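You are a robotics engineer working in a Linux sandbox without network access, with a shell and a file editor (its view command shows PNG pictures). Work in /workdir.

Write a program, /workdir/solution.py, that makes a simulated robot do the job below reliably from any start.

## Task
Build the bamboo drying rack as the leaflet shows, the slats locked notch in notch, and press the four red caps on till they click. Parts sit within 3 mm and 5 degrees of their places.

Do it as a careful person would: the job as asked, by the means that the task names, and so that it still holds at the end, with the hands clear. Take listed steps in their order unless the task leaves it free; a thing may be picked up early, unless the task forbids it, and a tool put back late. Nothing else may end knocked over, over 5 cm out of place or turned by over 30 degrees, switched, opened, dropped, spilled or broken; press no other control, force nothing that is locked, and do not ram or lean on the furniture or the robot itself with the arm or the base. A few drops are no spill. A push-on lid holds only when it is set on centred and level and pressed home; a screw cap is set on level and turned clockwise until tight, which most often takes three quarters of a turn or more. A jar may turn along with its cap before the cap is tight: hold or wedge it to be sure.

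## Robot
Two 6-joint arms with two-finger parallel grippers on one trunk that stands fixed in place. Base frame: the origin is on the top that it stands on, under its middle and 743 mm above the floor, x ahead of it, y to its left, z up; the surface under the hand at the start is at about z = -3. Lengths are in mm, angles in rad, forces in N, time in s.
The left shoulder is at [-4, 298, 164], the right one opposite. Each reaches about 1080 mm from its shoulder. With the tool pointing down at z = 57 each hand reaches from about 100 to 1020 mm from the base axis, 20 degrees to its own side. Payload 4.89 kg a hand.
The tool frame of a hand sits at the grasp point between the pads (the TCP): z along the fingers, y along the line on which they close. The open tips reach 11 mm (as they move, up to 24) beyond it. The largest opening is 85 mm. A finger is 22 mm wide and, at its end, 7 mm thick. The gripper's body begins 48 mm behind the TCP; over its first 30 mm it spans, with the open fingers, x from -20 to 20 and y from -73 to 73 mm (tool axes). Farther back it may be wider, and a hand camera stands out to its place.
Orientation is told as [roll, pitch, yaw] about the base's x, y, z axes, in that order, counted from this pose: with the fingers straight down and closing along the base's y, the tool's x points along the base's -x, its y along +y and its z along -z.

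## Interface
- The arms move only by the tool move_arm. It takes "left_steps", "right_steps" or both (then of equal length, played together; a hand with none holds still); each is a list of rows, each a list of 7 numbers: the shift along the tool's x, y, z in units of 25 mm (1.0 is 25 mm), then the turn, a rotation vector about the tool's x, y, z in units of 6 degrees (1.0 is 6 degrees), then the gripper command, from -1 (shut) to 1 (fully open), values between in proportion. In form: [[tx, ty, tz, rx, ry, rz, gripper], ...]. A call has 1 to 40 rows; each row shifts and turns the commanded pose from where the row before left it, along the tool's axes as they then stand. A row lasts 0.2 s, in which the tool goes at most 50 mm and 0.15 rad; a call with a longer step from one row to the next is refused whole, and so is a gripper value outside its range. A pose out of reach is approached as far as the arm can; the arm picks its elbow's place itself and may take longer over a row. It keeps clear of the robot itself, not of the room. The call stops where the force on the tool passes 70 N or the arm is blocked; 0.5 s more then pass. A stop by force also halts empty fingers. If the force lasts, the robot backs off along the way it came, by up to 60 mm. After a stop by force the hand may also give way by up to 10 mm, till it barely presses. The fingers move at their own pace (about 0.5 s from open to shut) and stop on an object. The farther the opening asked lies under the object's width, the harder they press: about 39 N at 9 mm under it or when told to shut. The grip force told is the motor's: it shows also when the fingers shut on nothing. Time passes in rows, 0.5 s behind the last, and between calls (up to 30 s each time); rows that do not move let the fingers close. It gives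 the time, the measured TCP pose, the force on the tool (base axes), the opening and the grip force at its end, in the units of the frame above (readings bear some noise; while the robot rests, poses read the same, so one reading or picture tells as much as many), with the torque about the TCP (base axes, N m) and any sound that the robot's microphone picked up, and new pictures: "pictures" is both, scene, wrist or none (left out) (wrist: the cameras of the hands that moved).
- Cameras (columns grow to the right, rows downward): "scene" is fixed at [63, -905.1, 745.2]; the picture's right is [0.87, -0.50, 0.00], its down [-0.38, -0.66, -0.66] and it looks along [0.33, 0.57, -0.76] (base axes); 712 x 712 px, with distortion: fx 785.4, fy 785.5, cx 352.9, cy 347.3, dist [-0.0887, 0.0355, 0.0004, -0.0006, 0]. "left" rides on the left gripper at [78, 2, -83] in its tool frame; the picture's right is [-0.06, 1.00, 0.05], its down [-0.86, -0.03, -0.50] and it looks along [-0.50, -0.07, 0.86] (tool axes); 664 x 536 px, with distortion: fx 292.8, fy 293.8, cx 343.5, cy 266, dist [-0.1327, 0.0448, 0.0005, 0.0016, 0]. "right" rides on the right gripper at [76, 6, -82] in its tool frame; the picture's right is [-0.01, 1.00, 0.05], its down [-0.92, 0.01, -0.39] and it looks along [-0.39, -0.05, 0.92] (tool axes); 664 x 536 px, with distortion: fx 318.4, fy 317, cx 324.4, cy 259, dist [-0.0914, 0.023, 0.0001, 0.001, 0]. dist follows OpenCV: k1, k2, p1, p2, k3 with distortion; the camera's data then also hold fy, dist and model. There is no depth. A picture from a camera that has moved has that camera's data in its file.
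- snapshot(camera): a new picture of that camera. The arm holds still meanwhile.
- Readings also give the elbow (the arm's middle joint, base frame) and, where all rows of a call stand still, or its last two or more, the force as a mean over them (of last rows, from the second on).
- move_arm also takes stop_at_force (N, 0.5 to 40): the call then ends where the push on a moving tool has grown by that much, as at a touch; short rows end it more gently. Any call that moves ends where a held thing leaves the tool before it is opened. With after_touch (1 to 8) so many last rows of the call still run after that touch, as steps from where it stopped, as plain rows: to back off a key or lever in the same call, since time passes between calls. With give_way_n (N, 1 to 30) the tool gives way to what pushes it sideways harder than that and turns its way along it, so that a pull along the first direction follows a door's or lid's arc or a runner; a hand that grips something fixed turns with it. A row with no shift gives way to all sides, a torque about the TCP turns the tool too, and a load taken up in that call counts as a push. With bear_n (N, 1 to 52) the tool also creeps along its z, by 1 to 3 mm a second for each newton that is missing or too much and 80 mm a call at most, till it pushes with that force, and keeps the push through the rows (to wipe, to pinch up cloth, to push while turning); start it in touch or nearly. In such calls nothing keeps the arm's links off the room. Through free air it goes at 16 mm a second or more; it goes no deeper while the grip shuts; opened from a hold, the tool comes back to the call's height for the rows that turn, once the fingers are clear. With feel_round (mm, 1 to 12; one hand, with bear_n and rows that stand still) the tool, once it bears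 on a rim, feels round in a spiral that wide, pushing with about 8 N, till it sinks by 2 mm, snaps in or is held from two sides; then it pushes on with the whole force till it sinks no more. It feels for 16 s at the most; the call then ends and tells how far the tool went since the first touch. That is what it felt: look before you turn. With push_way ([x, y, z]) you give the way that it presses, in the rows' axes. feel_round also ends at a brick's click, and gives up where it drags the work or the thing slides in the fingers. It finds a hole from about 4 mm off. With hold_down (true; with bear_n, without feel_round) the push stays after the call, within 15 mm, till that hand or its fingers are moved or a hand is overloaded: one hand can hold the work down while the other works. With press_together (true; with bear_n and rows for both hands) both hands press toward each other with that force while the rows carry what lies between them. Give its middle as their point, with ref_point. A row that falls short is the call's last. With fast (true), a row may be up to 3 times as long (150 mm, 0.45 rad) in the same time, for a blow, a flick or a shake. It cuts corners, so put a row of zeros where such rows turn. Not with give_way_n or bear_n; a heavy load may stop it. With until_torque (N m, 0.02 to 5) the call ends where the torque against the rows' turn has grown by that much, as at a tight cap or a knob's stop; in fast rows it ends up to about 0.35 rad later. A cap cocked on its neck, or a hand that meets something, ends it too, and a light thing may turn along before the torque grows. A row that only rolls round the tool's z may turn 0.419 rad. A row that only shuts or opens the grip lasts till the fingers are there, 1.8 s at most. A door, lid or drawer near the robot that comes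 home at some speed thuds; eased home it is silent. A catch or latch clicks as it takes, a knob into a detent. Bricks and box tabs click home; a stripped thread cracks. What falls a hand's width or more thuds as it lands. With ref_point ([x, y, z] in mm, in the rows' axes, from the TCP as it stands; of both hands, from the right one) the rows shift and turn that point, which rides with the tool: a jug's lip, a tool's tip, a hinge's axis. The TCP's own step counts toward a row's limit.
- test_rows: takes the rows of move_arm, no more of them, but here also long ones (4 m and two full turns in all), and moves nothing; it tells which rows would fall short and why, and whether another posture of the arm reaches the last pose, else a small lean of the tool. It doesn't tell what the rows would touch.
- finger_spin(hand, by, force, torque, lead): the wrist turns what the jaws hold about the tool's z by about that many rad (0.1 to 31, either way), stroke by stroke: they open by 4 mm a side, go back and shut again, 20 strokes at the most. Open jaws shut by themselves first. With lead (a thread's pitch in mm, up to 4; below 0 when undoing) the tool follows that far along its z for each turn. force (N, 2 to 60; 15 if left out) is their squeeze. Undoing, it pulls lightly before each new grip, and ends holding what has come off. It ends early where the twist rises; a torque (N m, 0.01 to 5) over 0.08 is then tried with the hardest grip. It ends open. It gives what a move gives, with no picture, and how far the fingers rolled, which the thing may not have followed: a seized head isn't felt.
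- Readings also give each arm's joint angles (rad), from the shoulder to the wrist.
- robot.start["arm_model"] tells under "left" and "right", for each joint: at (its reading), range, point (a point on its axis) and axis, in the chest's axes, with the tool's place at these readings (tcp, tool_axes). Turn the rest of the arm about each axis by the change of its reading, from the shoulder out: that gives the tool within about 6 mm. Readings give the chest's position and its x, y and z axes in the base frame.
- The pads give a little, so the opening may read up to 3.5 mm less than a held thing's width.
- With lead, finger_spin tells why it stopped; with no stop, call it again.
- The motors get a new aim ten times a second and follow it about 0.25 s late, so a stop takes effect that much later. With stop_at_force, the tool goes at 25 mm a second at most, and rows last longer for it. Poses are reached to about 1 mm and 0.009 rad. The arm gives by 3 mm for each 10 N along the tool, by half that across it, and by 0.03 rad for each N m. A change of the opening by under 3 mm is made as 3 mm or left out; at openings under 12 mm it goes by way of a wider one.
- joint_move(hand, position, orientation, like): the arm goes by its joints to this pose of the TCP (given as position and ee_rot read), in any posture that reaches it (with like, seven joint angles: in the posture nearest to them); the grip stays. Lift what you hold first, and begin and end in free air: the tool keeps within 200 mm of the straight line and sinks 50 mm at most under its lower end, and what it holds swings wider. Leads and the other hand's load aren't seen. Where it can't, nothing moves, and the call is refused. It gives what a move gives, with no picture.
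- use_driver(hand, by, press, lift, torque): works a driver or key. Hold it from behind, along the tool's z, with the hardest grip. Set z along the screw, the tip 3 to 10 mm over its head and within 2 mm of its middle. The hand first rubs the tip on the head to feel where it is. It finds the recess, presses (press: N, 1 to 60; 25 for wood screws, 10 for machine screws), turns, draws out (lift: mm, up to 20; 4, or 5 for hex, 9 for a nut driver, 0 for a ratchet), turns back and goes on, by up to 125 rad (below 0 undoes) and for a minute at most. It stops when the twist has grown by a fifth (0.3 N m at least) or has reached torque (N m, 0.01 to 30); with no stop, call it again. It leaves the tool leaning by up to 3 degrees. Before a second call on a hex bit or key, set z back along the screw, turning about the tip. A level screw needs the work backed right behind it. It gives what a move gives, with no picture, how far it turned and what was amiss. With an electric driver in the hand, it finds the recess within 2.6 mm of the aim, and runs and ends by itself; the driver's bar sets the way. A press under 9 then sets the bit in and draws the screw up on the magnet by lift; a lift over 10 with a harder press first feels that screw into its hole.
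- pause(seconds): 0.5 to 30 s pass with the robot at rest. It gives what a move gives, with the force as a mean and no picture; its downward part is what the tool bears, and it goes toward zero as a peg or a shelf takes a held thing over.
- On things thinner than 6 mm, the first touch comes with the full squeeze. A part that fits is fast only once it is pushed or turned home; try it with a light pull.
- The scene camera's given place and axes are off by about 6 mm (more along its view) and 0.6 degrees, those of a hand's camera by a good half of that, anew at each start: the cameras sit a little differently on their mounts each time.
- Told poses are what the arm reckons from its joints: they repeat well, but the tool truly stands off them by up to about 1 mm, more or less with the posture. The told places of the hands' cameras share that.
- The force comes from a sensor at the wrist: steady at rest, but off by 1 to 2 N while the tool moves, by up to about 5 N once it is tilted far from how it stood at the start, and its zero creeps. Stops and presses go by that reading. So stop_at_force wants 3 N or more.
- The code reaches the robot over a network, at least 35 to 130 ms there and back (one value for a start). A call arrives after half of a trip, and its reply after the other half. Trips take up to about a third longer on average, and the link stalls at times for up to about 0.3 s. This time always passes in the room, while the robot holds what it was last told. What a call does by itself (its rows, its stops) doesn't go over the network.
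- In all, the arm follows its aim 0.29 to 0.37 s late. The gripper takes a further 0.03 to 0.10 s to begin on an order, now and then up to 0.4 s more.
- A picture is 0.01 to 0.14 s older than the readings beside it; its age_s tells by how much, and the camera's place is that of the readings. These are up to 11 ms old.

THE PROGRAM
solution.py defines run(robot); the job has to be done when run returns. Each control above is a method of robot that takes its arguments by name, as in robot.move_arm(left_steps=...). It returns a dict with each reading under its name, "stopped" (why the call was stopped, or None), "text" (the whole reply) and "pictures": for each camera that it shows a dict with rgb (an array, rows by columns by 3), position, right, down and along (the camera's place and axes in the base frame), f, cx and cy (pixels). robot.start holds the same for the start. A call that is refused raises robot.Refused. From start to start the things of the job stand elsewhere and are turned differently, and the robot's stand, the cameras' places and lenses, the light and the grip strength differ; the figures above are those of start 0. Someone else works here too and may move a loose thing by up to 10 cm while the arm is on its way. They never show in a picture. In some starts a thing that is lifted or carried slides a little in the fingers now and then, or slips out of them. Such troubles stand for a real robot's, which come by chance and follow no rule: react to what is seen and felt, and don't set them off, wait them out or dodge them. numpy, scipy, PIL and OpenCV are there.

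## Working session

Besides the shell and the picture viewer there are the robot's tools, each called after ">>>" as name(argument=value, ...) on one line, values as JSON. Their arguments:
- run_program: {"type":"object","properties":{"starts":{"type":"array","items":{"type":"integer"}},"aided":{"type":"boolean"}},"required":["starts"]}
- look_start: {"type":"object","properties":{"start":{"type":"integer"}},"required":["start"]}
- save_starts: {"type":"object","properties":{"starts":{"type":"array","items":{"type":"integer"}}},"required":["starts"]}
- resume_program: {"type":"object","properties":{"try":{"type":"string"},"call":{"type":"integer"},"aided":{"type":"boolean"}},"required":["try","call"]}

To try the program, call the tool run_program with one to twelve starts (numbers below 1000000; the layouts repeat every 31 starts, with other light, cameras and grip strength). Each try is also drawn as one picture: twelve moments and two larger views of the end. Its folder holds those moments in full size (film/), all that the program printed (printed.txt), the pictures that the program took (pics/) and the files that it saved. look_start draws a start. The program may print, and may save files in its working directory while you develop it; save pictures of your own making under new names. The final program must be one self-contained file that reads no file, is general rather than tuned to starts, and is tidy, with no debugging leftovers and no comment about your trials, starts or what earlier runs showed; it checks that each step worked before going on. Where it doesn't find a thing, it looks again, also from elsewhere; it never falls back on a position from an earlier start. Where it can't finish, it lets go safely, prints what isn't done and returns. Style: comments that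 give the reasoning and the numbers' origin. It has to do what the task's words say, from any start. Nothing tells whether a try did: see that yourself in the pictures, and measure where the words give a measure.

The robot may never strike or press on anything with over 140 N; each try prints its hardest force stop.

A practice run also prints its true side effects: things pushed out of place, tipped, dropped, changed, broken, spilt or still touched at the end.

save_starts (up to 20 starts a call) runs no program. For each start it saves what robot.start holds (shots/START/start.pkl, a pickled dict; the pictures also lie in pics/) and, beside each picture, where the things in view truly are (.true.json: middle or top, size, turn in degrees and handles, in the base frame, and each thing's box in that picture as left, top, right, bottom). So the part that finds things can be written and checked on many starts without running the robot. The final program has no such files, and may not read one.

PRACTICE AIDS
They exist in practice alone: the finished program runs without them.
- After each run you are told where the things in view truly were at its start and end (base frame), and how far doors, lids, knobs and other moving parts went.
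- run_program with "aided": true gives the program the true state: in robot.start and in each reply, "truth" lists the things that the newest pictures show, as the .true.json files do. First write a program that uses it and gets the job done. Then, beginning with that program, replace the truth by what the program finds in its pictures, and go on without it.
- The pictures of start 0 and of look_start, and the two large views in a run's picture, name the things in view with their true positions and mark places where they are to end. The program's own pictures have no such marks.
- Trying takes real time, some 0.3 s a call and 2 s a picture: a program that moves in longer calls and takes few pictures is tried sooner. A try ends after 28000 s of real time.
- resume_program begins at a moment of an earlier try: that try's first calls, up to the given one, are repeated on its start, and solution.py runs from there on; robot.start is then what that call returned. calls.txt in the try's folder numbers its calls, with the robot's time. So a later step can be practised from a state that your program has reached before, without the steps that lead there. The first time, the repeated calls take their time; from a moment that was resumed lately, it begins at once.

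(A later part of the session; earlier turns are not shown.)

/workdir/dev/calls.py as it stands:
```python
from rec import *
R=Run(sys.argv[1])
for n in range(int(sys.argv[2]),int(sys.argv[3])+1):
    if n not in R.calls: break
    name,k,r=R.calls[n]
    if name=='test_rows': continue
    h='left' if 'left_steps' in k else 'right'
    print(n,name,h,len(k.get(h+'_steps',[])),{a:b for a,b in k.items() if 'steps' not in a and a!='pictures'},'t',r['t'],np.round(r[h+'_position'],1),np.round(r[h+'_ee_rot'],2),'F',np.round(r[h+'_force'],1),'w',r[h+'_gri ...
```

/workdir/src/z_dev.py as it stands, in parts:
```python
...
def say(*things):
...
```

```bash
cd /workdir && sed -n 1,400p src/d_job.py
```

```text
# ------------------------------------------------------------------ the job

COUNT = {"long": 4, "short": 4, "rail": 2, "cap": 4}
NAME = {"long": "long slat", "short": "short slat", "rail": "rail", "cap": "cap"}
TRIES = 8  # for each seat; standing up a fallen part may take several
SURVEY_Z = 430.0  # from here a camera's 90 degrees span the table's depth
LOOK = 130.0  # TCP height over the table for a look at one part
CARRY = 78.0  # a carried part's height over the table: clear of the capped pegs, 67 at the most
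TIP_GAP = 2.5  # the finger tips stay this far over a part's underside
# A bar is held this far from its middle: between two notches, so that the fingers pass between the
# slats below, and with the camera over its end.
HOLD_X = {"long": 50, "short": 40, "rail": 45, "cap": 0}
ASIDE = {"long": 40, "short": 26, "rail": 30, "cap": 14}  # so far off its seat, that end shows against the table
LEANS = np.radians([0, 12, 24])  # each step moves the wrist 55 mm, for a seat too near an arm's base
# So near its seat a part can only go home: a short slat's teeth are then between the long slats,
# and a cap is on its peg.
ENGAGED = {"long": 2.5, "short": 8.0, "rail": 2.5, "cap": 7.0}


def hold_at(x, lean, roll=0.0):
    """The tool's pose over a part's footing when it holds the part at x, leaning along and rolled across it."""
    tips = TIP_GAP + 11 * abs(np.sin(lean)) + 20 * abs(np.sin(roll))  # the opened tips span 22 x 40 mm
    return shift(x, 0, tips) @ turn(x=roll) @ turn(y=lean) @ shift(z=tip_reach(0)) @ DOWN


# A cap is tipped over by swinging the hand from this lean to 55 degrees the other way: the camera
# leaves less room on its side.
TIPPING_HOLD = hold_at(0, np.radians(-35))


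def finger_tips(tool, y):
    return apply(tool, [(0, side * y, tip_reach(2 * y)) for side in (-1, 1)])


def spins(part):
    """The turns about the plumb line that leave a part the same to the fingers."""
    step = 180 if part.kind != "cap" else 90 if part.stance % 2 else 15
    return [turn(z=angle) for angle in np.radians(np.arange(0, 360, step))]


def opening_for(part, hold):
    """The opening that clears the part by 4 mm a side."""
    return 8 + (part.size[1] if part.kind == "cap" else abs(hold[:3, 1]) @ part.size)


class Job:
    def __init__(self, robot):
        self.arms = {hand: Arm(robot, hand) for hand in ("right", "left")}
        self.active = self.arms["right"]  # the arm at work
        self.frame = None
        self.seated = []  # parts in the rack, in the frame's axes
        self.loose = []  # parts seen lying about, in the base frame
        self.vacated = []  # parts as they lay before they were taken: the table is known to be bare there
        self.snags = []  # where finger tips were when the hand met something unforeseen

    @property
    def table(self):
        return self.frame.pose[2, 3]

    @property
    def scale(self):
        return self.frame.scale

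    @property
    def rack(self):
        return [self.frame] + [part.at(self.frame.pose @ part.pose) for part in self.seated]

    def seats(self):
        """The leaflet's steps: every part at its place in the frame's axes."""
        places = ([("long", 0, y, 0) for y in LONG_SEATS] + [("short", x, 0, np.pi / 2) for x in SHORT_SEATS]
                  + [("rail", 0, y, 0) for y in (-PEG_Y, PEG_Y)]
                  + [("cap", x, y, 0) for x in (-PEG_X, PEG_X) for y in (-PEG_Y, PEG_Y)])
        return [Body(kind, flat(*np.array([x, y, SEAT_Z[kind]]) * self.scale, yaw), self.scale)
                for kind, x, y, yaw in places]

    def around(self, part):
        """All that is known to be on the table besides this part."""
        return self.rack + [other for other in self.loose if other.kind != part.kind or not other.overlaps(part)]

    # ---------------------------------------------------------- getting about

    @staticmethod
    def leave_start(arm):
        """Park a hand before the shelf's place is known. From over the table it first swings inward and
        then draws back along its forearm; from beside the table it draws back first and then swings."""
        goals = [at_height(arm.aim, HIGH)]
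        dx, dy = arm.aim[:2, 3] - arm.base
        bearing = np.arctan2(dy, dx)
        if arm.side * bearing > 0.5:
            goals += [shift(*arm.base + 210 * np.array([np.cos(angle), np.sin(angle)]), HIGH) @ turn(*rotvec(arm.aim))
                      for angle in np.linspace(bearing, 0, 6)]
        elif arm.side * bearing > -0.5:
            goals.append(turn_about([*arm.base, 0], z=-0.15 * arm.side) @ goals[0])
            spare = max(0, np.sqrt(max(0, dx ** 2 + dy ** 2 - WRIST_OFFSET ** 2)) - 200)
            goals.append(shift(*-spare * turn(z=arm.easy_yaw(goals[1]))[:3, 0]) @ goals[1])
        arm.go(*goals, at_height(arm.parking, HIGH), arm.parking)

    def other(self, arm):
        return self.arms["left" if arm.hand == "right" else "right"]

    @staticmethod
    def park(arm):
        if norm((arm.aim - arm.parking)[:3, 3]) > 5:
            arm.go(*arm.route(arm.parking))

    def use(self, arm):
        """One arm works at a time; the other waits in front of its own base."""
        self.park(self.other(arm))
        self.active = arm
        return arm

    def by_nearness(self, y):
        """The arms, the one nearer to this y first; in doubt, the one at work."""
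        return sorted(self.arms.values(), key=lambda arm: -arm.side * y - 80 * (arm is self.active))

    def reaches(self, arm, *tools):
        """Can this arm come down to these tool poses, one after the other, with 8 mm to spare?"""
        return (all(abs(arm.wrist_turn(tool)) < 2.85 and 225 < arm.wrist_radius(tool) < 880
                    and arm.berth(tool) > BERTH for tool in tools)
                and self.use(arm).can_follow(arm.route(at_height(tools[0], self.table + LOOK))
                                             + [shift(z=-8) @ tool for tool in tools]))

    # ---------------------------------------------------------- looking

    def views(self, hand, *viewpoints):
        """Pictures from those of the viewpoints (x, y, z, yaw and slant in degrees) that the arm can get to."""
        arm, pictures = self.use(self.arms[hand]), []
        for x, y, z, yaw, slant in viewpoints:
            goal = arm.viewpoint(x, y, z, *np.radians([yaw, slant]))
            goals = arm.route(goal) if arm.aim[2, 3] < 160 or arm.berth(arm.aim) < 30 else [goal]
            if arm.can_follow([arm.aim, *goals]):
                pictures.append(arm.look(*goals))
        return pictures

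    def overview(self, dx=0):
        """Pictures that show each place on the table twice or more, in a zigzag from left to right."""
        right = self.arms["right"]

        def line(*stops):
            return [(x + dx, y, SURVEY_Z, 90, slant) for x, y, slant in stops]

        pictures = self.views("left", *line((400, 170, 10), (330, 330, 10)))
        pictures += self.views("right", *line((330, 20, 10), (400, -130, 10), (330, -260, 0)))
        for y in (-260, -190):  # looking outward from well inside the table, where no shelf can be
            outward = self.views("right", *line((280, y, -35), (365, y, -35), (450, y, -35)))
            if right.shelf is None:
                self.note_shelf(outward)
            if right.shelf is not None:
                return pictures + outward + self.views("right", *line((400, -400, -10), (330, -500, -15)))
        return pictures + outward

    def note_shelf(self, pictures):
        shelf = find_shelf([picture for picture in pictures if picture.pose[1, 2] < -0.45])  # those that look outward
        if shelf is not None:
            say('shelf', shelf[:2, 3], np.degrees(heading(shelf)))  #DEV
            for arm in self.arms.values():
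                arm.shelf = shelf

    def measure(self):
        """Find the frame, the table's height, the kit's size, how the cameras sit, and the parts."""
        pictures = self.overview()
        score, frame = max((find_frame(picture, -5, (0.93, 0.97, 1.01, 1.05, 1.09)) for picture in pictures[:5]),
                           key=lambda found: found[0])
        if score < 0.8:
            raise Trouble("no frame in view")
        x, y = frame.pose[:2, 3]
        close = []
        for hand, side in (("right", -1), ("left", 1)):
            close += self.views(hand, (x + 20, y - 20 * side, 300, 90 * side, 12), (x - 10, y, 280, 0, 12),
                                (x + 20, y + 60 * side, 260, -90 * side, 25))
        frame, errors = calibrate(frame, pictures + close, dict.fromkeys(self.arms, np.eye(4)), 10)
        say('calibrated', frame.pose[:3, 3], frame.match, score, len(pictures), len(close))  #DEV
        if frame.match < 0.65:
            raise Trouble("the pictures don't agree on the frame's place")

        # Pictures give the table's height to a few mm, a touch inside the frame to half a mm.
        arm = self.active
        arm.asked = 0
        arm.go(upright(x, y, frame.pose[2, 3] + LOOK, -np.pi / 2))
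        arm.move([at_height(arm.aim, frame.pose[2, 3] + tip_reach(0) + 12)], pace=5, stop_at_force=6)
        table = self.touch(arm, 26, 4)
        arm.go(at_height(arm.aim, table + LOOK))
        arm.asked = OPEN
        if abs(table - frame.pose[2, 3]) > 8:
            raise Trouble("the table isn't felt where the pictures show it")
        self.frame, errors = calibrate(frame.at(at_height(frame.pose, table)), pictures + close, errors, 0.3)
        say('calibrated', self.frame.pose[:3, 3], self.frame.match, self.scale)  #DEV
        for hand, error in errors.items():
            self.arms[hand].mount_error = error
        self.note_shelf(pictures)
        self.take_stock(pictures)

    @staticmethod
    def touch(arm, depth, force):
        """Lower the shut fingers till they bear on something; gives its height."""
        arm.feel(shift(z=-depth) @ arm.aim, force)
        return arm.tool[2, 3] - tip_reach(0)

    def confirmed(self, part, pictures):
        """A part counts only if two pictures show it at the same place, which rules out those on the leaflet."""
        return sum(shows(picture, part, self.around(part)) for picture in pictures) > 1

    def take_stock(self, pictures):
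        """Find the parts that aren't in the rack yet. Any that may have fallen gets a closer look."""
        untouched = not self.vacated
        self.loose = [part for part in self.loose if self.confirmed(part, pictures)]
        for kind in COUNT:
            def missing():
                return COUNT[kind] > sum(part.kind == kind for part in self.seated + self.loose)

            known = self.rack + self.loose
            seen = sightings(pictures, kind, self.table, self.scale, known) if missing() else []
            parts = [identify(guess, pictures, self.table, known) for guess in seen]
            for g, p in list(zip(seen, parts))[:0 if untouched else 3]: say('  sighted', kind, g.middle, g.match, '->', p.middle, p.stance, p.all.round().astype(int).tolist(), getattr(p, 'ratios', ''))  #DEV
            for part in distinct((guess.match + part.match, part) for guess, part in zip(seen, parts)):
                if not missing() or part.match < 0.4 or any(other.overlaps(part) for other in self.loose):
                    continue
                if untouched and part.stance == 0 and self.lies_flat(part) and self.confirmed(part, pictures):
                    self.loose.append(part)
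                elif part := self.inspect(part, pictures):
                    self.loose.append(part)

    def inspect(self, part, overview=()):
        """Look at a part from close by and from several sides. Gives it as it lies; None if it is no such part."""
        pictures, known = [], self.rack + self.loose
        for arm in self.by_nearness(part.middle[1]):
            for yaw in np.radians([-110, -55, 0, 55, 110] if len(pictures) < 3 else []):
                tools = [shift(*dodge) @ upright(*part.middle + LOOK * UP, yaw) @ shift(35)
                         for dodge in ((0, 0), (-45, 0), (0, 50), (50, 0), (0, 100), (50, 60), (110, 20))]
                tool = next((tool for tool in tools if self.reaches(arm, tool)), None)
                if tool is not None:
                    pictures.append(arm.look(*arm.route(tool)))
        if len(pictures) < 3:
            pictures += overview
        if not pictures:
            return None
        guess = triangulate(part.at(part.pose @ part.footing()), part.middle + SURVEY_Z * UP, pictures,
                            [votes(picture, part.kind, known) for picture in pictures], self.table)
        part = identify(guess, pictures, self.table, known)
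        say('  inspected', len(pictures), part.kind, guess.middle, guess.match, '->', part.middle, part.stance, np.degrees(np.arcsin((part.pose @ part.footing())[2, :2])), part.all.round().astype(int).tolist(), getattr(part, 'ratios', ''))  #DEV
        dump(pictures[-1], [part, *known])  #DEV
        fresh = not any(other.overlaps(part) for other in known[1:])
        return part if fresh and part.match > 0.65 and self.confirmed(part, pictures) else None

    def track_frame(self, pictures, others=(), guess=None):
        """Fit the rack to the pictures and keep its place. Gives the fit, or None if it isn't there."""
        guess = guess or self.frame
        frame = fit(guess, pictures, [10, 10, 0.3, 0.002, 0.002, 0.05], others, 8, riders=self.seated)
        say('  frame', untwist(inverse(self.frame.pose) @ frame.pose) * MR, frame.match)  #DEV
        dump(pictures[-1], [frame, *others] + [p.at(frame.pose @ p.pose) for p in self.seated])  #DEV
        if frame.match < 0.5:
            return None
        self.frame = self.frame.at(flat(*frame.pose[:2, 3], self.table, heading(frame.pose)))
        return frame

    def locate_frame(self, pictures, others=()):
        """Find the rack in pictures from high up, wherever it has been moved to."""
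        if self.track_frame(pictures, others):
            return True
        colours = {"frame"} | {part.kind for part in self.seated if part.kind == "rail"}
        found = [find_frame(picture, self.table, [self.scale], colours, others) for picture in pictures[:5]]
        for _, guess in sorted(found, key=lambda entry: -entry[0]):
            if np.cos(heading(guess.pose) - heading(self.frame.pose)) < 0:
                guess.pose = guess.pose @ turn(z=np.pi)
            if self.track_frame(pictures, others, guess):
                return True
        return False

    def seek_frame(self, arm):
        """Rise with the part in hand and look for the rack."""
        y = self.frame.pose[1, 3]
        for goal in (at_height(arm.aim, HIGH), upright(LANE, y - 90, HIGH, 0), upright(LANE, y + 90, HIGH, 0)):
            goals = arm.route(goal)
            if arm.can_follow(goals) and self.locate_frame([arm.look(*goals)], [arm.load]):
                return
        raise Trouble("the frame isn't in view")

    # ---------------------------------------------------------- planning

    def usual_hold(self, arm, kind, lean):
        """The hold for building. It leans at least enough to put the camera 4 mm short of the bar's
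        end: the end face is then hidden, and the end shows as a single edge."""
        x = HOLD_X[kind] * self.scale
        overhang = 0 if kind == "cap" else x + arm.mount[0, 3] + 4 - SIZE[kind][0] * self.scale / 2
        return hold_at(-x, max(lean, overhang / (tip_reach(0) - arm.mount[2, 3])))

    def room(self, arm, part, hold):
        """The least gap between the hand, opened round the part, and the things around it."""
        tool, y = part.pose @ hold, opening_for(part, hold) / 2
        z = tip_reach(2 * y)
        profile = (y, z), (y + 7.5, z), (y + 12, z - 8), (y + 17, z - 37), (72, 2 * z - 97)  # from tip to knuckle
        fingers = apply(tool, [(x, side * out, along) for x in (-11, -4, 4, 11) for side in (-1, 1)
                               for a, b in zip(profile, profile[1:]) for out, along in np.linspace(a, b, 8)])
        centres, radii = arm.balls(tool)
        points, radii = np.r_[fingers, centres], np.r_[np.zeros(len(fingers)), radii]
        return min((points[:, 2] - radii).min() - self.table + 1,
                   *(norm(finger_tips(tool, y) - snag).min() - 12 for snag in self.snags),
                   *(other.gap(points, radii) for other in self.around(part)))

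    def hover(self, seat):
        """Where a part is held for the last look: over its seat, and a little aside."""
        return at_height(self.frame.pose @ seat.pose @ shift(ASIDE[seat.kind] * self.scale), self.table + CARRY)

    def top_of(self, seat, lean):
        """The tool's pose when its shut tips, or their lower edge, touch the middle of a seated part."""
        return (self.frame.pose @ seat.pose @ shift(z=seat.size[2]) @ turn(y=lean)
                @ shift(-10 * np.sign(lean), 0, tip_reach(0)) @ DOWN)

    def facing(self, arm, seat, lean):
        """The seat, turned the way round in which this arm can best fill it; None if it can't."""
        hold = self.usual_hold(arm, seat.kind, lean)

        def cost(turned):
            tool = self.frame.pose @ turned.pose @ hold
            blind = norm((tool @ arm.mount)[:2, 3] - self.frame.pose[:2, 3]) / 15  # a camera outside the frame
            return abs(arm.wrist_turn(tool)) + blind * (seat.kind == "cap")

        for turned in sorted((seat.at(seat.pose @ spin) for spin in spins(seat)), key=cost):
            if self.reaches(arm, self.hover(turned) @ hold, self.frame.pose @ turned.pose @ hold, self.top_of(turned, lean)):
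                return turned
        return None

    def plan(self, part, seat, lean):
        """The arm that can both take the part and seat it, and which way round for each; or None."""
        for arm in self.by_nearness(0.7 * part.pose[1, 3] + 0.3 * (self.frame.pose @ seat.pose)[1, 3]):
            hold = self.usual_hold(arm, part.kind, lean)

            def cost(turned):
                # Keep the camera, or the wrist of a leaning hand, on the robot's side, off the leaflet.
                away = abs(heading(turned.pose @ hold @ DOWN))
                return abs(away - np.pi / 2 * (lean > 0)) + max(0, 3 - self.room(arm, turned, hold))

            parts = sorted((part.at(part.pose @ spin) for spin in spins(part)), key=cost)
            taken = next((turned for turned in parts
                          if self.room(arm, turned, hold) > 1 and self.reaches(arm, turned.pose @ hold)), None)
            seated = taken and self.facing(arm, seat, lean)
            if seated:
                return arm, taken, seated
        return None

    def any_hold(self, part):
        """Some arm and hold for a part that lies awkwardly: as near its middle and as upright as can be."""
        footing, options = part.footing(), []
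        reach, height = max(3, part.size[0] / 2 - 10), abs(footing[:3, 2]) @ part.size
        for arm, spin, x, lean, roll in itertools.product(
                self.arms.values(), spins(part), np.linspace(-reach, reach, 3 if part.kind == "cap" else 15),
                np.radians(range(-14, 36, 7)), np.radians([0] if part.kind == "cap" else range(-20, 21, 10))):
            grip = hold_at(x, lean, roll)
            hold = footing @ spin @ grip
            tool = part.pose @ hold
            radius = arm.wrist_radius(tool)
            if apply(grip, [0, 0, tip_reach(0)])[2] < height - 4 and 240 < radius < 880:
                cost = (abs(x) / 10 + 20 * np.arccos(min(1, -tool[2, 2])) + 30 * abs(roll) + abs(heading(tool @ DOWN))
                        + radius / 60 + 2 * max(0, 280 - radius) + max(0, 3 * BERTH - arm.berth(tool))
                        + 20 * max(0, 3 - self.room(arm, part, hold)))
                options.append((cost, arm, hold))
        for _, arm, hold in sorted(options, key=lambda option: option[0]):
            if self.reaches(arm, part.pose @ hold):
                say('  any hold', arm.hand, part.kind, part.stance, part.middle, untwist(inverse(footing) @ hold @ DOWN)[:3], np.degrees(np.arcsin((inverse(footing) @ hold)[:2, 2])), 'berth', arm.berth(part.pose @ hold), 'room', self.room(arm, part, hold))  #DEV
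                return arm, hold
        raise Trouble("neither arm reaches the part")

    def free_spots(self, part):
        """Footings on the table with finger room for this part, where one at least about as long has lain."""
        for aside, left in itertools.product((0, 20, -20), self.vacated):
            spare = (left.size[0] - part.size[0]) / 2 + 8
            for along in (x for x in (0, -35, 35, -70, 70, -105, 105) if abs(x) < spare):
                spot = left.pose @ left.footing() @ shift(along, aside)
                spine = np.linspace(*part.at(spot).ends, 21)
                if all(other.gap(spine) > part.size[1] / 2 + 10 for other in self.rack + self.loose):
                    yield spot

    def landing(self, arm, part, hold, quarters=None, suits=bool):
        """The part as this arm can lay it down with this hold, in a stance and in a way that suits;
        None if there is no such place."""
        yaw = arm.yaw(part.pose @ hold)
        for spot in self.free_spots(part):
            laid = [part.at(spot @ spin @ inverse(part.footing(quarters))) for spin in spins(part.at(spot))]
            for there in sorted(laid, key=lambda there: abs(arm.yaw(there.pose @ hold) - yaw)):
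                if self.room(arm, there, hold) > 0 and suits(there) and self.reaches(arm, there.pose @ hold):
                    return there
        return None

    def round_the_rack(self, arm, goal):
        """A way for a cap that skirts the rack on its far side: one that fell through the slats would be lost."""
        start, goal = at_height(arm.aim, goal[2, 3]), goal
        caps = [(pose @ arm.held.pose)[:2, 3] - self.frame.pose[:2, 3] for pose in (start, goal)]
        bearings = [np.arctan2(y, x) for x, y in caps]
        lean, goals = turn(z=-arm.yaw(goal)) @ turn(*rotvec(goal)), [start]
        for share in np.linspace(0, 1, 2 + int(abs(bearings[1] - bearings[0]) / 0.2))[:-1]:
            outward = turn(z=np.interp(share, (0, 1), bearings))[:3, 0]
            reach = 1 / max(abs(outward @ self.frame.pose[:3, :2]) / (self.frame.size[:2] / 2 + 25))
            pose = turn(z=np.interp(share, (0, 1), (arm.yaw(start), arm.yaw(goal)))) @ lean
            place = self.frame.pose[:3, 3] + reach * outward - (pose @ arm.held.pose)[:3, 3]
            goals.append(at_height(shift(*place) @ pose, goal[2, 3]))
        return goals + [goal] if arm.can_follow(goals + [goal]) else arm.route(goal)

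    # ---------------------------------------------------------- handling a part

    def refind(self, part, picture, reach):
```

```bash
cd /workdir && sed -n 401,800p src/d_job.py
```

```text
        """The part where this picture shows it, within `reach` px of where it was thought to be."""
        others, axes = self.around(part), abs(part.footing()[:3, :3])
        slack = np.r_[axes @ [reach, reach, 0.3], axes @ [0.001, 0.001, 0.001 if part.kind == "cap" else 0.05]]
        seen = fit(part, [picture], slack, others, reach)
        share = colour_share(seen, picture, others)
        say('  part', untwist(inverse(part.pose) @ seen.pose) * MR, seen.match, share, seen.spread[0])  #DEV
        dump(picture, [seen])  #DEV
        if seen.match < 0.55 or share[0] < 0.5:
            raise Trouble("the part isn't where it was")
        return seen

    def close_on(self, arm, part, hold):
        """Advance the opened fingers over the part and shut them."""
        tool = part.pose @ hold
        stopped = arm.move([tool @ shift(z=-20), tool], pace=2, stop_at_force=6)
        if stopped and norm((arm.tool - tool)[:3, 3]) > 4:  # any higher, and the pads would miss a rail's middle
            self.snags += list(finger_tips(tool, opening_for(part, hold) / 2))
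            raise Trouble("the fingers met something beside the part")
        arm.grip(0)
        across = hold[:3, 1] if part.kind == "cap" else hold[:3, 1].round()
        width = part.size[1] if part.kind == "cap" else abs(across) @ part.size
        if abs(arm.opening - width) > 2.8:
            raise Trouble(f"the fingers shut to {arm.opening:.0f} mm, not to the part's {width:.0f}")
        # The pads square the part up and centre it; along them it stays as it lay.
        held = part.at(twist(untwist(inverse(arm.tool) @ tool) * [1, 0, 1, 0, 1, 0]) @ inverse(hold))
        held.pose = turn_about(held.middle, *np.cross(across @ hold[:3, :3], [0, 1, 0])) @ held.pose
        arm.held, arm.clicked = held.at(shift(y=-held.middle[1]) @ held.pose), False

    def pick(self, arm, part, hold):
        """Look at the part from above and again from close by, then take it."""
        self.use(arm).asked = OPEN
        part = self.refind(part, arm.look(*arm.route(at_height(part.pose @ hold, self.table + LOOK))), 8)
        arm.asked = opening_for(part, hold)
        part = self.refind(part, arm.look(part.pose @ hold @ shift(z=-24), pace=25), 3)
        self.close_on(arm, part, hold)
        self.loose = self.around(part)[len(self.rack):]
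        if self.lies_flat(part):
            self.vacated.append(part)

    def lies_flat(self, part):
        footing = part.pose @ part.footing()
        return abs(footing[2, 3] - self.table) < 2.5 and footing[2, 2] > 0.99

    @staticmethod
    def let_go(arm):
        """Open just enough to clear the part, so as not to push its neighbours, and draw back."""
        arm.held = None
        arm.grip(arm.opening + 7.5)
        arm.go(arm.aim @ shift(z=-30), pace=10)

    def set_down(self, arm, there, lift=CARRY):
        """Carry the held part to a free place, feel for the table and let go."""
        tool = there.pose @ inverse(arm.held.pose)
        arm.go(*arm.route(shift(z=lift) @ tool), pace=30)
        if not arm.move([shift(z=10) @ tool], pace=5, stop_at_force=5):
            arm.feel(shift(z=-2) @ tool, 5)
        say('  set down', there.middle, there.stance, arm.tool[2, 3] - tool[2, 3])  #DEV
        if arm.tool[2, 3] - tool[2, 3] > 6:
            self.vacated = [left for left in self.vacated if left.gap([there.middle]) > 20]
            raise Trouble("the part met something on its way down to the table")
        self.let_go(arm)
        self.loose.append(there)

    def relocate(self, part, suits=bool):
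        """Move the part to a free place that suits, and give it as it lies there; None if there is none."""
        arm, hold = self.any_hold(part)
        self.loose.remove(part)
        there = self.landing(arm, part, hold, suits=suits)
        if there:
            self.pick(arm, part, hold)
            self.set_down(arm, there)
        else:
            self.loose.append(part)
        return there

    # ---------------------------------------------------------- righting a fallen part

    def meetings(self, giver, bar, hold):
        """Ways to pass the bar on with a quarter turn toward upright: its pose in the air, the other
        hand's hold and its place afterwards. Each hand leans 45 degrees toward its own side."""
        taker = self.other(giver)
        x = apply(hold, [0, 0, tip_reach(0)])[0]
        x -= np.copysign(80 * self.scale, x)  # the hands are 75 wide
        for step, spin in itertools.product({1: (-1,), 2: (-1, 1), 3: (1,)}[bar.stance], spins(bar)):
            new_hold = bar.footing(bar.stance + step) @ shift(x) @ spin @ hold_at(0, 0)
            there = self.landing(taker, bar, new_hold, bar.stance + step)
            if not there:
                continue
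            ys = sorted(range(-240, 241, 60), key=lambda y: abs(y - there.middle[1]))
            for y, yaw in itertools.product(ys, np.radians([0, 180, 25, 205, -25, 155])):
                aloft = bar.at(flat(LANE + 15, y, self.table + CARRY, yaw) @ inverse(bar.footing(bar.stance + step / 2)))
                if (giver.side * (aloft.pose @ hold)[1, 2] < 0 and giver.berth(aloft.pose @ hold) > 3 * BERTH
                        and self.reaches(taker, aloft.pose @ new_hold @ shift(z=-50), aloft.pose @ new_hold)):
                    yield aloft, new_hold, there

    def roll_over(self, bar):
        """Give a bar a quarter turn about its length. One hand can't: it would have to lie on the table."""
        giver, hold = self.any_hold(bar)
        taker = self.other(giver)
        self.loose.remove(bar)
        for aloft, new_hold, there in self.meetings(giver, bar, hold):
            if self.reaches(giver, aloft.pose @ hold, aloft.pose @ hold @ shift(z=-50)):
                break
        else:
            raise Trouble("the hands find no place to turn the part over")
        say('  hand over', aloft.middle, np.degrees(heading(aloft.pose @ hold @ DOWN)), np.degrees(heading(aloft.pose @ new_hold @ DOWN)), there.middle)  #DEV
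        self.pick(giver, bar, hold)
        self.check_hold(giver, giver.look(*giver.route(aloft.pose @ inverse(giver.held.pose)), pace=30))
        taker.asked = opening_for(bar, new_hold) + 12  # the arms disagree by up to 2 mm
        taker.go(*taker.route(giver.load.pose @ new_hold @ shift(z=-50)), still=STILL)
        self.close_on(taker, giver.load, new_hold)
        self.let_go(giver)
        giver.go(giver.aim @ shift(z=-20))
        self.set_down(self.use(taker), there)

    def tipping(self, cap):
        """The arm, the cap as it faces that arm and as it lies afterwards, for a quarter turn on the spot."""
        for arm, spin in itertools.product(self.by_nearness(cap.middle[1]), spins(cap)):
            before = cap.at(cap.pose @ spin)
            if before.stance == 3 or not self.lies_flat(before):
                continue
            after = cap.at(before.pose @ before.footing() @ inverse(before.footing(before.stance - 1)))
            hold = before.footing() @ TIPPING_HOLD
            tools = before.pose @ hold, after.pose @ hold, after.pose @ hold @ shift(z=-30)
            # So low a hand has to stay between the camera's pole and the leaflet, and off the pots on the left.
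            x, y, z = np.concatenate([arm.balls(tool)[0][4:] for tool in tools]).T
            if (((x > 140) & (x < 350 + 0.7 * z) & ((y < 150) | (z > 110))).all()
                    and min(self.room(arm, before, hold), self.room(arm, after, shift(z=2) @ hold)) > 0
                    and self.reaches(arm, *tools)):
                return arm, before, after
        return None

    def tip_over(self, cap):
        """Give a cap a quarter turn toward upright, or first move it to where there is room for that."""
        plan = self.tipping(cap)
        if plan:
            arm, before, after = plan
            say('  tipping', arm.hand, before.stance, before.middle, np.degrees(heading(before.pose @ before.footing())))  #DEV
            self.pick(arm, before, before.footing() @ TIPPING_HOLD)
            self.set_down(arm, after, lift=20)
        elif not self.relocate(cap, self.tipping):
            raise Trouble("there is no room to stand the cap up")

    def tidy(self):
        """Stand up on the table every part that has fallen over or lies on something, the topmost first."""
        for _ in range(TRIES):
            strays = [part for part in self.loose if part.stance or not self.lies_flat(part)]
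            if not strays:
                return
            part = max(strays, key=lambda stray: stray.middle[2])
            if part.stance:
                (self.tip_over if part.kind == "cap" else self.roll_over)(part)
            elif not self.relocate(part):
                raise Trouble("there is no free place for a fallen part")
            part = self.inspect(self.loose.pop())
            if not part:
                raise Trouble("the part doesn't lie where it was put down")
            self.loose.append(part)
        raise Trouble("a part doesn't stay upright")

    # ---------------------------------------------------------- building

    def check_hold(self, arm, picture):
        """Measure how the part lies in the fingers now: it may slide between the pads and pivot about them."""
        part = arm.load
        slack = [[3, 0.5, 0.5], [0.001] * 3] if part.kind == "cap" else [[10, 1, 1.5], [0.003, 0.1, 0.01]]
        slack = (slack @ abs(arm.held.pose[:3, :3].round())).ravel()
        pads = apply(inverse(arm.held.pose), [0, 0, tip_reach(0) - 7])
        seen = max((fit(part, [picture], slack, reach=reach, pivot=pads) for reach in (4, 16, 40)),
                   key=lambda fitted: fitted.match - (fitted.spread[0] > 1.5))
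        say('  held', untwist(inverse(part.pose) @ seen.pose) * MR, seen.match, seen.spread * MR, arm.opening)  #DEV
        # Of a cap only two arcs show between the fingers, and one is enough.
        if seen.match < (0.3 if part.kind == "cap" else 0.5) or seen.spread[0] > 1.5:
            raise Trouble("the part doesn't lie in the fingers as it was taken")
        arm.held = seen.at(inverse(arm.tool) @ seen.pose)

    def line_up(self, arm, seat, lean):
        """Bring the held part over the mouth of its seat. Part and frame are measured in the same
        picture, so that the errors in the camera's and the arm's poses drop out."""
        for _ in range(3):
            goal = self.hover(seat) @ inverse(arm.held.pose)
            skirt = seat.kind == "cap" and norm((goal - arm.aim)[:2, 3]) > 40
            picture = arm.look(*(self.round_the_rack(arm, goal) if skirt else arm.route(goal)), pace=30)
            self.check_hold(arm, picture)
            frame = self.track_frame([picture], [arm.load])
            if frame:
                break
            self.seek_frame(arm)
            if not self.reaches(arm, self.frame.pose @ seat.pose @ inverse(arm.held.pose), self.top_of(seat, lean)):
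                raise Trouble("the frame has been moved out of this hold's reach")
        else:
            raise Trouble("the frame can't be made out from close by")
        depth = (MOUTH_Z[seat.kind] - SEAT_Z[seat.kind]) * self.scale
        goal = shift(z=depth + 4) @ frame.pose @ seat.pose @ inverse(arm.held.pose)
        arm.go(at_height(goal, arm.aim[2, 3]))
        arm.trim(goal)

    def insert(self, arm, seat):
        """Lower the lined-up part into its seat. Gives whether it went in; if not, it is lifted out again."""
        kind, target, above = seat.kind, self.frame.pose @ seat.pose, arm.aim
        grip_point = [inverse(arm.held.pose)[0, 3], 0, 0]

        def height():
            return apply(arm.load.pose, grip_point)[2] - target[2, 3]

        for _ in range(1 if kind == "rail" else 3):
            felt = arm.feel(shift(z=-height() - 5) @ arm.aim, 10)
            say('  inserted', height(), arm.reading('force'))  #DEV
            if height() < ENGAGED[kind] * self.scale:
                break
            if kind == "cap":
                arm.bear_down(10, STILL, feel_round=5)
            else:
                # A slat caught by one end pivots in the fingers, till its other end rests on the floor
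                # of its pocket (or, for a short one, on the long slats, 10 mm up). The hand is left
                # higher than halfway if it is the near end that is caught. Move away from that end.
                near_end = height() > (8.0 if kind == "long" else 12.3) * self.scale
                arm.move([shift(*(1.4 if near_end else -1.4) * target[:3, 0]) @ arm.aim], pace=0.7)
        # A cap that has clicked must never be lifted: the rack would come with it.
        if arm.clicked or felt and height() < ENGAGED[kind] * self.scale:
            return True
        arm.go(at_height(arm.aim, above[2, 3]), pace=3)
        return False

    def choose(self, seat):
        """The arm, the part, the seat as that arm faces it, and how far the hand has to lean."""
        parts = sorted((part for part in self.loose if part.kind == seat.kind),
                       key=lambda part: norm(part.middle - apply(self.frame.pose, seat.middle)))
        if not parts:
            raise Trouble("no such part is in view")
        for lean in LEANS:
            if not any(self.facing(arm, seat, lean) for arm in self.by_nearness(parts[0].middle[1])):
                continue
            for part in parts:
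                if plan := self.plan(part, seat, lean):
                    return *plan, lean
            # Too near an arm's base or the shelf for the usual hold: move it somewhere better first.
            part = self.relocate(parts[0], lambda there: self.plan(there, seat, lean))
            if plan := part and self.plan(part, seat, lean):
                return *plan, lean
        raise Trouble("neither arm reaches both the part and its seat")

    def bring(self, seat):
        """Take a part of the seat's kind, put it in and press it home."""
        arm, part, seat, lean = self.choose(seat)
        say(seat.kind, arm.hand, part.pose[:2, 3], np.degrees(heading(part.pose)), np.degrees(heading(self.frame.pose @ seat.pose)), lean, arm.berth(part.pose @ self.usual_hold(arm, part.kind, lean)))  #DEV
        self.pick(arm, part, self.usual_hold(arm, part.kind, lean))
        for _ in range(3):
            self.line_up(arm, seat, lean)
            if self.insert(arm, seat):
                break
        else:
            raise Trouble("the part doesn't go into its seat")
        self.let_go(arm)
        if not self.press(arm, seat, lean):
            self.seated.pop()
            raise Trouble("the frame has moved while the part was put in")

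    def press(self, arm, seat, lean):
        """Press the part home with the shut fingers, and feel that it stands at the right height.
        Gives the rack as it is seen afterwards; None if it is no longer there."""
        top = self.top_of(seat, lean)
        arm.asked = 0
        arm.go(*arm.route(at_height(top, max(arm.aim[2, 3], top[2, 3] + 16))), pace=20, still=STILL)
        arm.feel(shift(z=-6) @ top, 15)
        proud = arm.tool[2, 3] - top[2, 3]
        say('  proud', proud, arm.reading('force'))  #DEV
        for force in (25, 38, 52):  # push fits take up to 45 N
            if -2.5 < proud < 8 and (proud > 2 or seat.kind == "cap" and not arm.clicked):
                arm.bear_down(force, 10)
                proud = arm.tool[2, 3] - top[2, 3]
                say('  pressed', proud, arm.reading('force'))  #DEV
        arm.go(shift(z=20) @ arm.aim, pace=10)
        arm.asked = OPEN
        if abs(proud) > 2.5:
            raise Trouble(f"the part stands {proud:.0f} mm off its seat's height")
        picture = arm.look(at_height(arm.aim, self.table + LOOK + 10))
        self.seated.append(seat)
        return self.track_frame([picture])

    def press_if_in(self, seat):
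        """Press home a part that lies in this seat already. Gives whether there was one."""
        target = seat.at(self.frame.pose @ seat.pose)
        for part in self.loose:
            if (part.kind == seat.kind and part.stance == 0 and norm((part.middle - target.middle)[:2]) < 3
                    and target.overlaps(part)):
                for lean, arm in itertools.product(LEANS, self.by_nearness(part.middle[1])):
                    if turned := self.facing(arm, seat, lean):
                        self.loose.remove(part)
                        arm.clicked = False
                        self.press(arm, turned, lean)
                        return True
        return False

    # ---------------------------------------------------------- the whole

    def free_hands(self):
        """After trouble: lift the hands clear, the empty one first, and set down what the other holds."""
        for arm in sorted(self.arms.values(), key=lambda arm: bool(arm.held)):
            if arm.held and not arm.clicked and not self.other(arm).held:
                there = self.landing(arm, arm.load, inverse(arm.held.pose), arm.held.at(DOWN @ arm.held.pose).stance)
                if there:
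                    self.set_down(arm, there)
                else:  # onto whatever is below
                    arm.feel(at_height(arm.aim, self.table + tip_reach(0)), 5, pace=2)
            if arm.asked == 0:
                self.let_go(arm)
            elif arm.asked < OPEN and arm.aim[2, 3] < LOOK:
                arm.go(arm.aim @ shift(z=-30), pace=10)
            if arm.aim[2, 3] < LOOK:
                arm.go(at_height(arm.aim, LOOK), pace=20)
            arm.asked = OPEN

    def install(self, seat):
        for attempt in range(TRIES):
            try:
                if attempt:
                    self.free_hands()
                    pictures = self.overview((-35, 0, 35)[attempt % 3])
                    self.locate_frame(pictures)
                    self.take_stock(pictures)
                    if self.press_if_in(seat):
                        return
                self.tidy()
                return self.bring(seat)
            except Trouble as trouble:
                print(f"{NAME[seat.kind]}: {trouble}")
                say('TROUBLE', trouble)  #DEV
        raise Trouble(f"a {NAME[seat.kind]} isn't in after {TRIES} tries")

    def build(self):
        for _ in range(3):
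            try:
                self.free_hands()
                # The arm that reaches farther across goes first, out of the way of the other's elbow.
                for arm in sorted(self.arms.values(), key=lambda arm: arm.side * arm.aim[1, 3]):
                    self.leave_start(arm)
                self.measure()
                break
            except Trouble as trouble:
                print(f"survey: {trouble}")
        else:
            raise Trouble("the kit can't be made out")
        for seat in self.seats():
            if ONLY and seat.kind not in ONLY: continue  #DEV
            self.install(seat)

    def retire(self):
        self.free_hands()
        self.park(self.use(self.active))

    def report(self):
        left = {kind: COUNT[kind] - sum(part.kind == kind for part in self.seated) for kind in COUNT}
        if any(left.values()):
            print("Not done. Still to fit: " + ", ".join(f"{n} x {NAME[kind]}" for kind, n in left.items() if n))
        else:
            print("The rack is built and its four caps are pressed on.")


def run(robot):
    robot = Recorder(robot)  #DEV
    job = Job(robot)
    JOB[:] = [job]  #DEV
    for step in (job.build, job.free_hands, job.retire):
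        try:
            step()
        except Trouble as trouble:
            print(f"Stopped: {trouble}")
        except Exception as e:  #DEV
            import traceback; say(traceback.format_exc()); print('CRASH', repr(e))  #DEV
    job.report()
    robot.close()  #DEV
```

```bash
cd /workdir && ls runs | tail -20 && d=$(ls -d runs/022*202* 2>/dev/null) ; echo $d; grep -E "^#[0-9]+ (cap|rail) |proud|pressed|heard|inserted" $d/say.txt | tail -40 | cut -c1-200; ls $d
```

```text
019_start126
019_start128
019_start132
020_start162
020_start168
020_start170
020_start172
020_start175
020_start177
020_start181
020_start183
021_start200
022_start197
022_start198
022_start200
022_start202
022_start204
022_start205
022_start207
022_start209
runs/022_start202
#53   inserted 0.73 [0.4 0.3 1.1]
#57   proud 0.36 [0.2 0.1 1.5]
#70   inserted 0.49 [0.1 0.3 1.4]
#74   proud 0.46 [0.3 0.2 1.5]
#91   inserted -0.15 [0.6 0.5 1.4]
#95   proud 0.06 [-2.4 -1.7 14.4]
#152   inserted 0.80 [0.0 0.8 2.7]
#156   proud 0.16 [0.4 0.3 2.2]
#169   inserted 2.98 [0.3 0.0 1.4]
#173   proud 0.49 [0.5 0.1 1.9]
#192   inserted 0.65 [-0.2 0.0 1.5]
#196   proud 0.19 [-0.2 0.5 2.0]
#210   inserted -0.26 [-0.5 0.1 2.4]
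#214   proud 0.49 [0.5 0.8 2.1]
#228   inserted -0.02 [0.3 0.7 0.8]
#232   proud 0.29 [0.2 0.0 1.4]
#238 rail left [343.9 141.8] 7.42 -81.10 0.00 327.98
#250   inserted 0.36 [0.5 -0.2 0.8]
#254   proud -0.44 [0.5 0.4 1.8]
#259 rail left [357.0 199.1] 2.62 -81.00 0.00 394.60
#267   inserted -0.31 [0.0 0.7 2.4]
#271   proud -0.34 [0.2 0.1 1.7]
#277 cap right [520.5 -168.1] -0.00 -35.99 0.00 234.69
#285   inserted 1.89 [-0.2 -0.5 2.3]
#286    ! 742.00 ['heard: snap']
#289   proud 1.92 [0.2 -0.2 2.1]
#294 cap right [509.8 -110.2] 15.00 -111.07 0.00 273.03
#304    ! 783.10 ['heard: snap', "stopped in row 19 (right hand): the force on the tool changed by as much as was asked; the commanded pose now lies on the row's line, as far along as the tool got"]
#304   inserted 0.52 [-0.5 -0.3 -0.6]
#308   proud 0.82 [0.6 -0.7 2.9]
#314 cap left [496.6 71.2] -0.00 53.95 0.00 368.66
#324    ! 830.50 ['heard: snap', "stopped in row 19 (left hand): the force on the tool changed by as much as was asked; the commanded pose now lies on the row's line, as far along as the tool got"]
#324   inserted 1.38 [-1.0 -0.8 -0.6]
#328   proud 0.12 [-2.8 1.5 13.2]
#334 cap left [500.3 8.9] 0.00 114.06 0.00 322.24
#344   inserted 1.57 [0.1 0.6 1.4]
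#345    ! 877.30 ['heard: snap']
#348   proud 1.42 [0.8 0.6 1.2]
calls.txt
film
film.png
pics
printed.txt
rec.pkl
say.txt
solution.py
```

```bash
cd /workdir && df -h . | tail -1; du -sh runs; free -m; python3 -m pyflakes --version 2>&1 | head -1; python3 -m flake8 --version 2>&1 | head -1
```

```text
/dev/vda        252G  4.9G   77G   7% /
3.4G	runs
               total        used        free      shared  buff/cache   available
Mem:            3984         354        3496          13         366        3630
Swap:              0           0           0
python3.13: No module named pyflakes
python3.13: No module named flake8
```

```bash
cd /workdir && python3 - <<'E'
import glob,re
import numpy as np
st={}
for d in sorted(glob.glob('runs/0*')):
    try: L=open(d+'/say.txt').read().split('\n')
    except: continue
    kind=None; out=[]
    for l in L:
        m=re.match(r'#\d+ (long|short|rail|cap) (left|right)',l)
        if m: kind=m.group(1)
        m=re.match(r'#\d+\s+(proud|pressed) (\S+)',l)
        if m:
            st.setdefault((kind,m.group(1)),[]).append(float(m.group(2)))
            if kind=='cap': out.append(('P' if m.group(1)=='pressed' else '')+m.group(2))
        if 'snap' in l: out.append('*')
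    print(d,' '.join(out))
for k,v in st.items(): print(k,len(v),np.round(np.percentile(v,[0,10,50,90,100]),2))
E
```

```text
runs/010_start1 
runs/010_start2 
runs/010_start4 
runs/010_start5 
runs/012_start1 
runs/012_start2 
runs/012_start4 
runs/012_start5 * 0.42 P-0.18 * 1.82 P1.02 * 0.52 P-0.08 * 0.62 P-0.08
runs/013_start0 
runs/013_start10 
runs/013_start13 
runs/013_start3 
runs/013_start6 * 0.44 * 0.84 * 0.64 * 0.64
runs/013_start7 
runs/013_start8 
runs/013_start9 -6.24 -5.24 -5.54 -4.34
runs/014_start106 
runs/014_start107 
runs/014_start113 
runs/014_start117 
runs/014_start120 
runs/014_start93 
runs/014_start94 
runs/014_start96 
runs/016_start32 
runs/016_start33 * 0.08 * 0.18 * 0.48 * 0.28
runs/016_start35 
runs/016_start39 
runs/016_start46 
runs/016_start48 
runs/016_start59 
runs/016_start61 * 1.65 * 0.55 * 0.85 * 0.65
runs/017_start32 * 1.96
runs/017_start35 * 0.71 * 0.95
runs/017_start39 
runs/017_start59 
runs/018_start0 * -0.31 * -0.01
runs/018_start10 * 1.04 * 0.84 * 1.84 * 0.74
runs/018_start3 * 1.79 * 0.79
runs/018_start7 * 0.26 * 0.06 * 1.16 * 0.16
runs/019_start124 * 0.02 * 0.72 * 0.22 * 1.07
runs/019_start126 
runs/019_start128 
runs/019_start132 * 0.26 * 0.56 * 1.76 P1.46 * 0.46
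runs/020_start162 *
runs/020_start168 * 1.12 * 2.02 P1.72 P1.52 P1.42 * 2.12 P1.82 P1.72 P1.82 * 1.02
runs/020_start170 * 1.53 P1.23 * 1.33 * 0.63 * 0.63
runs/020_start172 * 1.00 * 1.10 * 0.40 * 0.50
runs/020_start175 * 1.46 * 0.06 * 0.36 * 0.36
runs/020_start177 * -0.27 * 0.73 * 0.53 * 0.53
runs/020_start181 * 1.75 P1.35 * 2.75 P2.55 P2.35 P2.15 * 0.55 * 0.95
runs/020_start183 * 0.98 * 0.98 * 1.58 P1.28 * 0.58
runs/021_start200 
runs/022_start197 * 0.61 * 0.41 * 0.51 * 0.61
runs/022_start198 * 0.98 * 0.98 * 1.88 * 0.68
runs/022_start200 * 0.67 * 0.77 * 0.57 * 0.17
runs/022_start202 * 1.92 * 0.82 * 0.12 * 1.42
runs/022_start204 * 1.86 * 0.46 * 0.56 * 0.76
runs/022_start205 * 1.09 * 1.29 * 0.19 * 0.49
runs/022_start207 * 0.46 * 1.36 * 0.96 * 0.26
runs/022_start209 * 0.55 * 0.55 * 1.45 * 0.35
('long', 'proud') 167 [-0.73 -0.32  0.12  0.64  9.92]
('short', 'proud') 120 [-0.71 -0.33  0.21  0.59  1.56]
('long', 'pressed') 5 [1.31 3.75 7.61 9.74 9.82]
('rail', 'proud') 59 [-0.63 -0.29  0.04  0.34  0.8 ]
('cap', 'proud') 103 [-6.24  0.09  0.64  1.76  2.75]
('cap', 'pressed') 17 [-0.18 -0.08  1.46  2.23  2.55]
('short', 'pressed') 1 [1.36 1.36 1.36 1.36 1.36]
```

```bash
cd /workdir && python3 dev/calls.py 022_start202 283 291 | cut -c1-260
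```

```text
283 move_arm right 1 {} t 734.6 [ 485.4 -163.8  100.1] [ 0.   -0.   -0.63] F [1.  0.  0.8] w 19.3 g 37.7  
284 move_arm right 5 {} t 736.3 [ 485.5 -163.5   86.5] [ 0.   -0.   -0.62] F [0.8 0.  0.7] w 19.3 g 37.9  
285 move_arm right 22 {'stop_at_force': 10} t 740.6 [ 485.1 -163.7   73.7] [ 0.   -0.   -0.62] F [-0.2 -0.5  2.3] w 19.3 g 38.0  stopped in row 19 (right hand): the force on the tool changed by as much as was asked; the
286 move_arm right 3 {} t 742.0 [ 485.1 -163.7   73.7] [ 0.   -0.   -0.62] F [0.4 0.  1. ] w 26.8 g 0.0 snap 
287 move_arm right 3 {} t 743.4 [ 485.3 -163.4  103.6] [ 0.   -0.   -0.62] F [0.8 0.  0.2] w 26.8 g 0.1  
288 move_arm right 4 {} t 744.9 [ 485.4 -163.4  103.7] [ 0.    0.   -0.63] F [0.7 0.2 0.2] w 0.0 g 29.9  
289 move_arm right 25 {'stop_at_force': 15} t 749.9 [ 485.5 -163.2   88.9] [ 0.    0.   -0.63] F [ 0.2 -0.2  2.1] w 0.0 g 28.1  stopped in row 22 (right hand): the force on the tool changed by as much as was asked; the
290 move_arm right 2 {} t 751.1 [ 485.6 -163.1  108.8] [ 0.    0.   -0.63] F [ 0.5 -0.5  0.2] w 0.0 g 30.3  
291 move_arm right 4 {} t 752.7 [ 485.8 -163.1  136.3] [ 0.    0.   -0.63] F [ 0.6 -0.4  0.3] w 84.8 g 0.1  
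```

```bash
cd /workdir && cat > dev/truthend.py <<'E'
import pickle,sys,numpy as np
def load(d):
    f=open(f'runs/{d}/rec.pkl','rb'); out=[]
    while True:
        try: out.append(pickle.load(f))
        except EOFError: return out
for d in sys.argv[1:]:
    last={}
    for r in load(d):
        if r[0]=='call':
            for t in r[4].get('truth') or []:
                last[t['name']]=(r[1],t)
    print(d)
    for k,(n,t) in sorted(last.items()):
        if any(w in k for w in('cap','rail','frame')): print('  ',n,{a:b for a,b in t.items() if a not in('box','handles','boxes')})
E
python3 dev/truthend.py 020_start181 020_start168 022_start202 | cut -c1-220; python3 dev/calls.py 020_start181 1 999 | grep -B2 -A6 snap | cut -c1-170 | sed -n 1,24p
```

```text
020_start181
   399 {'name': 'peg cap', 'centre': [423.0, -128.0, 56.0], 'size': [19.0, 19.0, 17.0], 'yaw': 140.0, 'tilt': 0, 'foot_top_z': [47.0, 64.0]}
   399 {'name': 'rack frame', 'centre': [320.0, 7.0, 27.0], 'size': [301.0, 237.0, 60.0], 'yaw': -92.0, 'tilt': 0, 'foot_top_z': [-3.0, 58.0]}
   399 {'name': 'top rail', 'centre': [428.0, 4.0, 40.0], 'size': [301.0, 22.0, 13.0], 'yaw': -92.0, 'tilt': 0, 'foot_top_z': [34.0, 47.0]}
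020_start168
   359 {'name': 'peg cap', 'centre': [184.0, -227.0, 50.0], 'size': [18.0, 18.0, 16.0], 'yaw': -124.0, 'tilt': 0, 'foot_top_z': [42.0, 58.0]}
   359 {'name': 'rack frame', 'centre': [284.0, -109.0, 23.0], 'size': [275.0, 216.0, 55.0], 'yaw': -91.0, 'tilt': 0, 'foot_top_z': [-4.0, 51.0]}
   359 {'name': 'top rail', 'centre': [383.0, -111.0, 35.0], 'size': [275.0, 20.0, 12.0], 'yaw': 89.0, 'tilt': 0, 'foot_top_z': [29.0, 41.0]}
022_start202
   352 {'name': 'peg cap', 'centre': [270.0, -197.0, 55.0], 'size': [19.0, 19.0, 17.0], 'yaw': -32.0, 'tilt': 0, 'foot_top_z': [46.0, 63.0]}
   352 {'name': 'rack frame', 'centre': [357.0, -50.0, 26.0], 'size': [302.0, 237.0, 60.0], 'yaw': -81.0, 'tilt': 0, 'foot_top_z': [-4.0, 57.0]}
   352 {'name': 'top rail', 'centre': [463.0, -33.0, 39.0], 'size': [302.0, 22.0, 13.0], 'yaw': -81.0, 'tilt': 0, 'foot_top_z': [33.0, 46.0]}
325 move_arm right 1 {} t 800.4 [ 423.6 -128.9  101.3] [-0.    0.   -0.82] F [-0.1 -1.   0.4] w 19.2 g 35.6  
326 move_arm right 5 {} t 802.2 [ 423.4 -128.7   87.1] [-0.    0.   -0.82] F [ 0.5 -0.6  0. ] w 19.2 g 36.0  
327 move_arm right 20 {'stop_at_force': 10} t 806.6 [ 423.8 -128.8   72.9] [ 0.    0.   -0.82] F [ 1.7 -0.7 -2.3] w 19.2 g 35.6 snap stopped in row 19 (right hand): the f
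328 move_arm right 3 {} t 808.2 [ 424.1 -128.9   73.8] [-0.    0.   -0.82] F [ 0.6 -0.7  0.5] w 27.2 g 0.1  
329 move_arm right 3 {} t 809.6 [ 423.8 -128.9  103.7] [-0.    0.   -0.82] F [ 0.1 -0.2 -0.5] w 27.2 g 0.1  
330 move_arm right 5 {} t 811.6 [ 424.7 -128.2  103.6] [-0.    0.   -0.82] F [-0.1 -0.3 -0.6] w 0.0 g 27.6  
331 move_arm right 24 {'stop_at_force': 15} t 816.8 [ 424.6 -127.8   89. ] [-0.    0.   -0.82] F [-0.5  0.2  1.8] w 0.0 g 26.1  stopped in row 23 (right hand): the force 
332 move_arm right 10 {'bear_n': 25, 'push_way': [-0.003999989333341867, 0.001999982666698933, 0.9999900000273333]} t 819.6 [ 424.9 -127.4   88.6] [ 0.    0.   -0.82] F [
333 move_arm right 2 {} t 820.8 [ 424.3 -127.9   99.2] [ 0.    0.   -0.82] F [-0.2 -0.6  0. ] w 0.0 g 27.5  
--
347 move_arm right 4 {} t 848.9 [ 207.6 -121.8   87.2] [ 0.    0.   -2.14] F [ 0.5 -0.6  0.4] w 19.2 g 35.4  
348 move_arm right 21 {'stop_at_force': 10} t 853.3 [ 207.6 -121.7   73.7] [ 0.    0.   -2.14] F [-0.6 -1.4  1.9] w 19.2 g 35.6  stopped in row 19 (right hand): the force
349 move_arm right 3 {} t 854.9 [ 207.6 -121.7   73.7] [ 0.    0.   -2.14] F [-0.1 -1.   0.6] w 27.2 g 0.1 snap 
350 move_arm right 3 {} t 856.3 [ 206.8 -121.8  103.7] [ 0.    0.   -2.14] F [ 0.3  0.  -0.8] w 27.2 g 0.0  
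351 move_arm right 4 {} t 857.9 [ 208.6 -120.4  103.6] [ 0.    0.   -2.13] F [ 0.2 -0.5 -0.5] w 0.0 g 27.0  
352 move_arm right 25 {'stop_at_force': 15} t 862.6 [ 208.9 -119.9   90. ] [ 0.    0.   -2.13] F [ 0.7 -0.4  1.4] w 0.0 g 25.8  stopped in row 21 (right hand): the force 
353 move_arm right 10 {'bear_n': 25, 'push_way': [-0.001999998666666933, -0.0019999946666709335, 0.9999960000053334]} t 865.4 [ 208.9 -120.    89.8] [ 0.    0.   -2.13] F
354 move_arm right 10 {'bear_n': 38, 'push_way': [-0.0029999955000020256, -0.001999989666679684, 0.9999935000130415]} t 868.2 [ 209.1 -119.9   89.6] [ 0.    0.   -2.13] F
355 move_arm right 10 {'bear_n': 52, 'push_way': [-0.003999989333341867, -0.002999971500070024, 0.9999875000500413]} t 871.0 [ 209.6 -119.6   89.4] [ 0.    0.   -2.13] F 
--
371 move_arm left 1 {} t 905.1 [433.  133.5 101.3] [-0.    0.    0.75] F [0. 0. 0.] w 19.2 g 35.8  
372 move_arm left 5 {} t 906.9 [433.  133.6  87.9] [-0.    0.    0.75] F [-0.3 -0.7  0.8] w 19.2 g 36.0  
373 move_arm left 22 {'stop_at_force': 10} t 911.4 [432.8 134.2  72.5] [0.   0.   0.75] F [ 0.3  1.4 -0.7] w 19.2 g 35.3 snap stopped in row 20 (left hand): the force on 
374 move_arm left 3 {} t 913.0 [433.  132.8  73.7] [0.   0.   0.75] F [0.2 0.2 0.5] w 27.2 g 0.0  
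```

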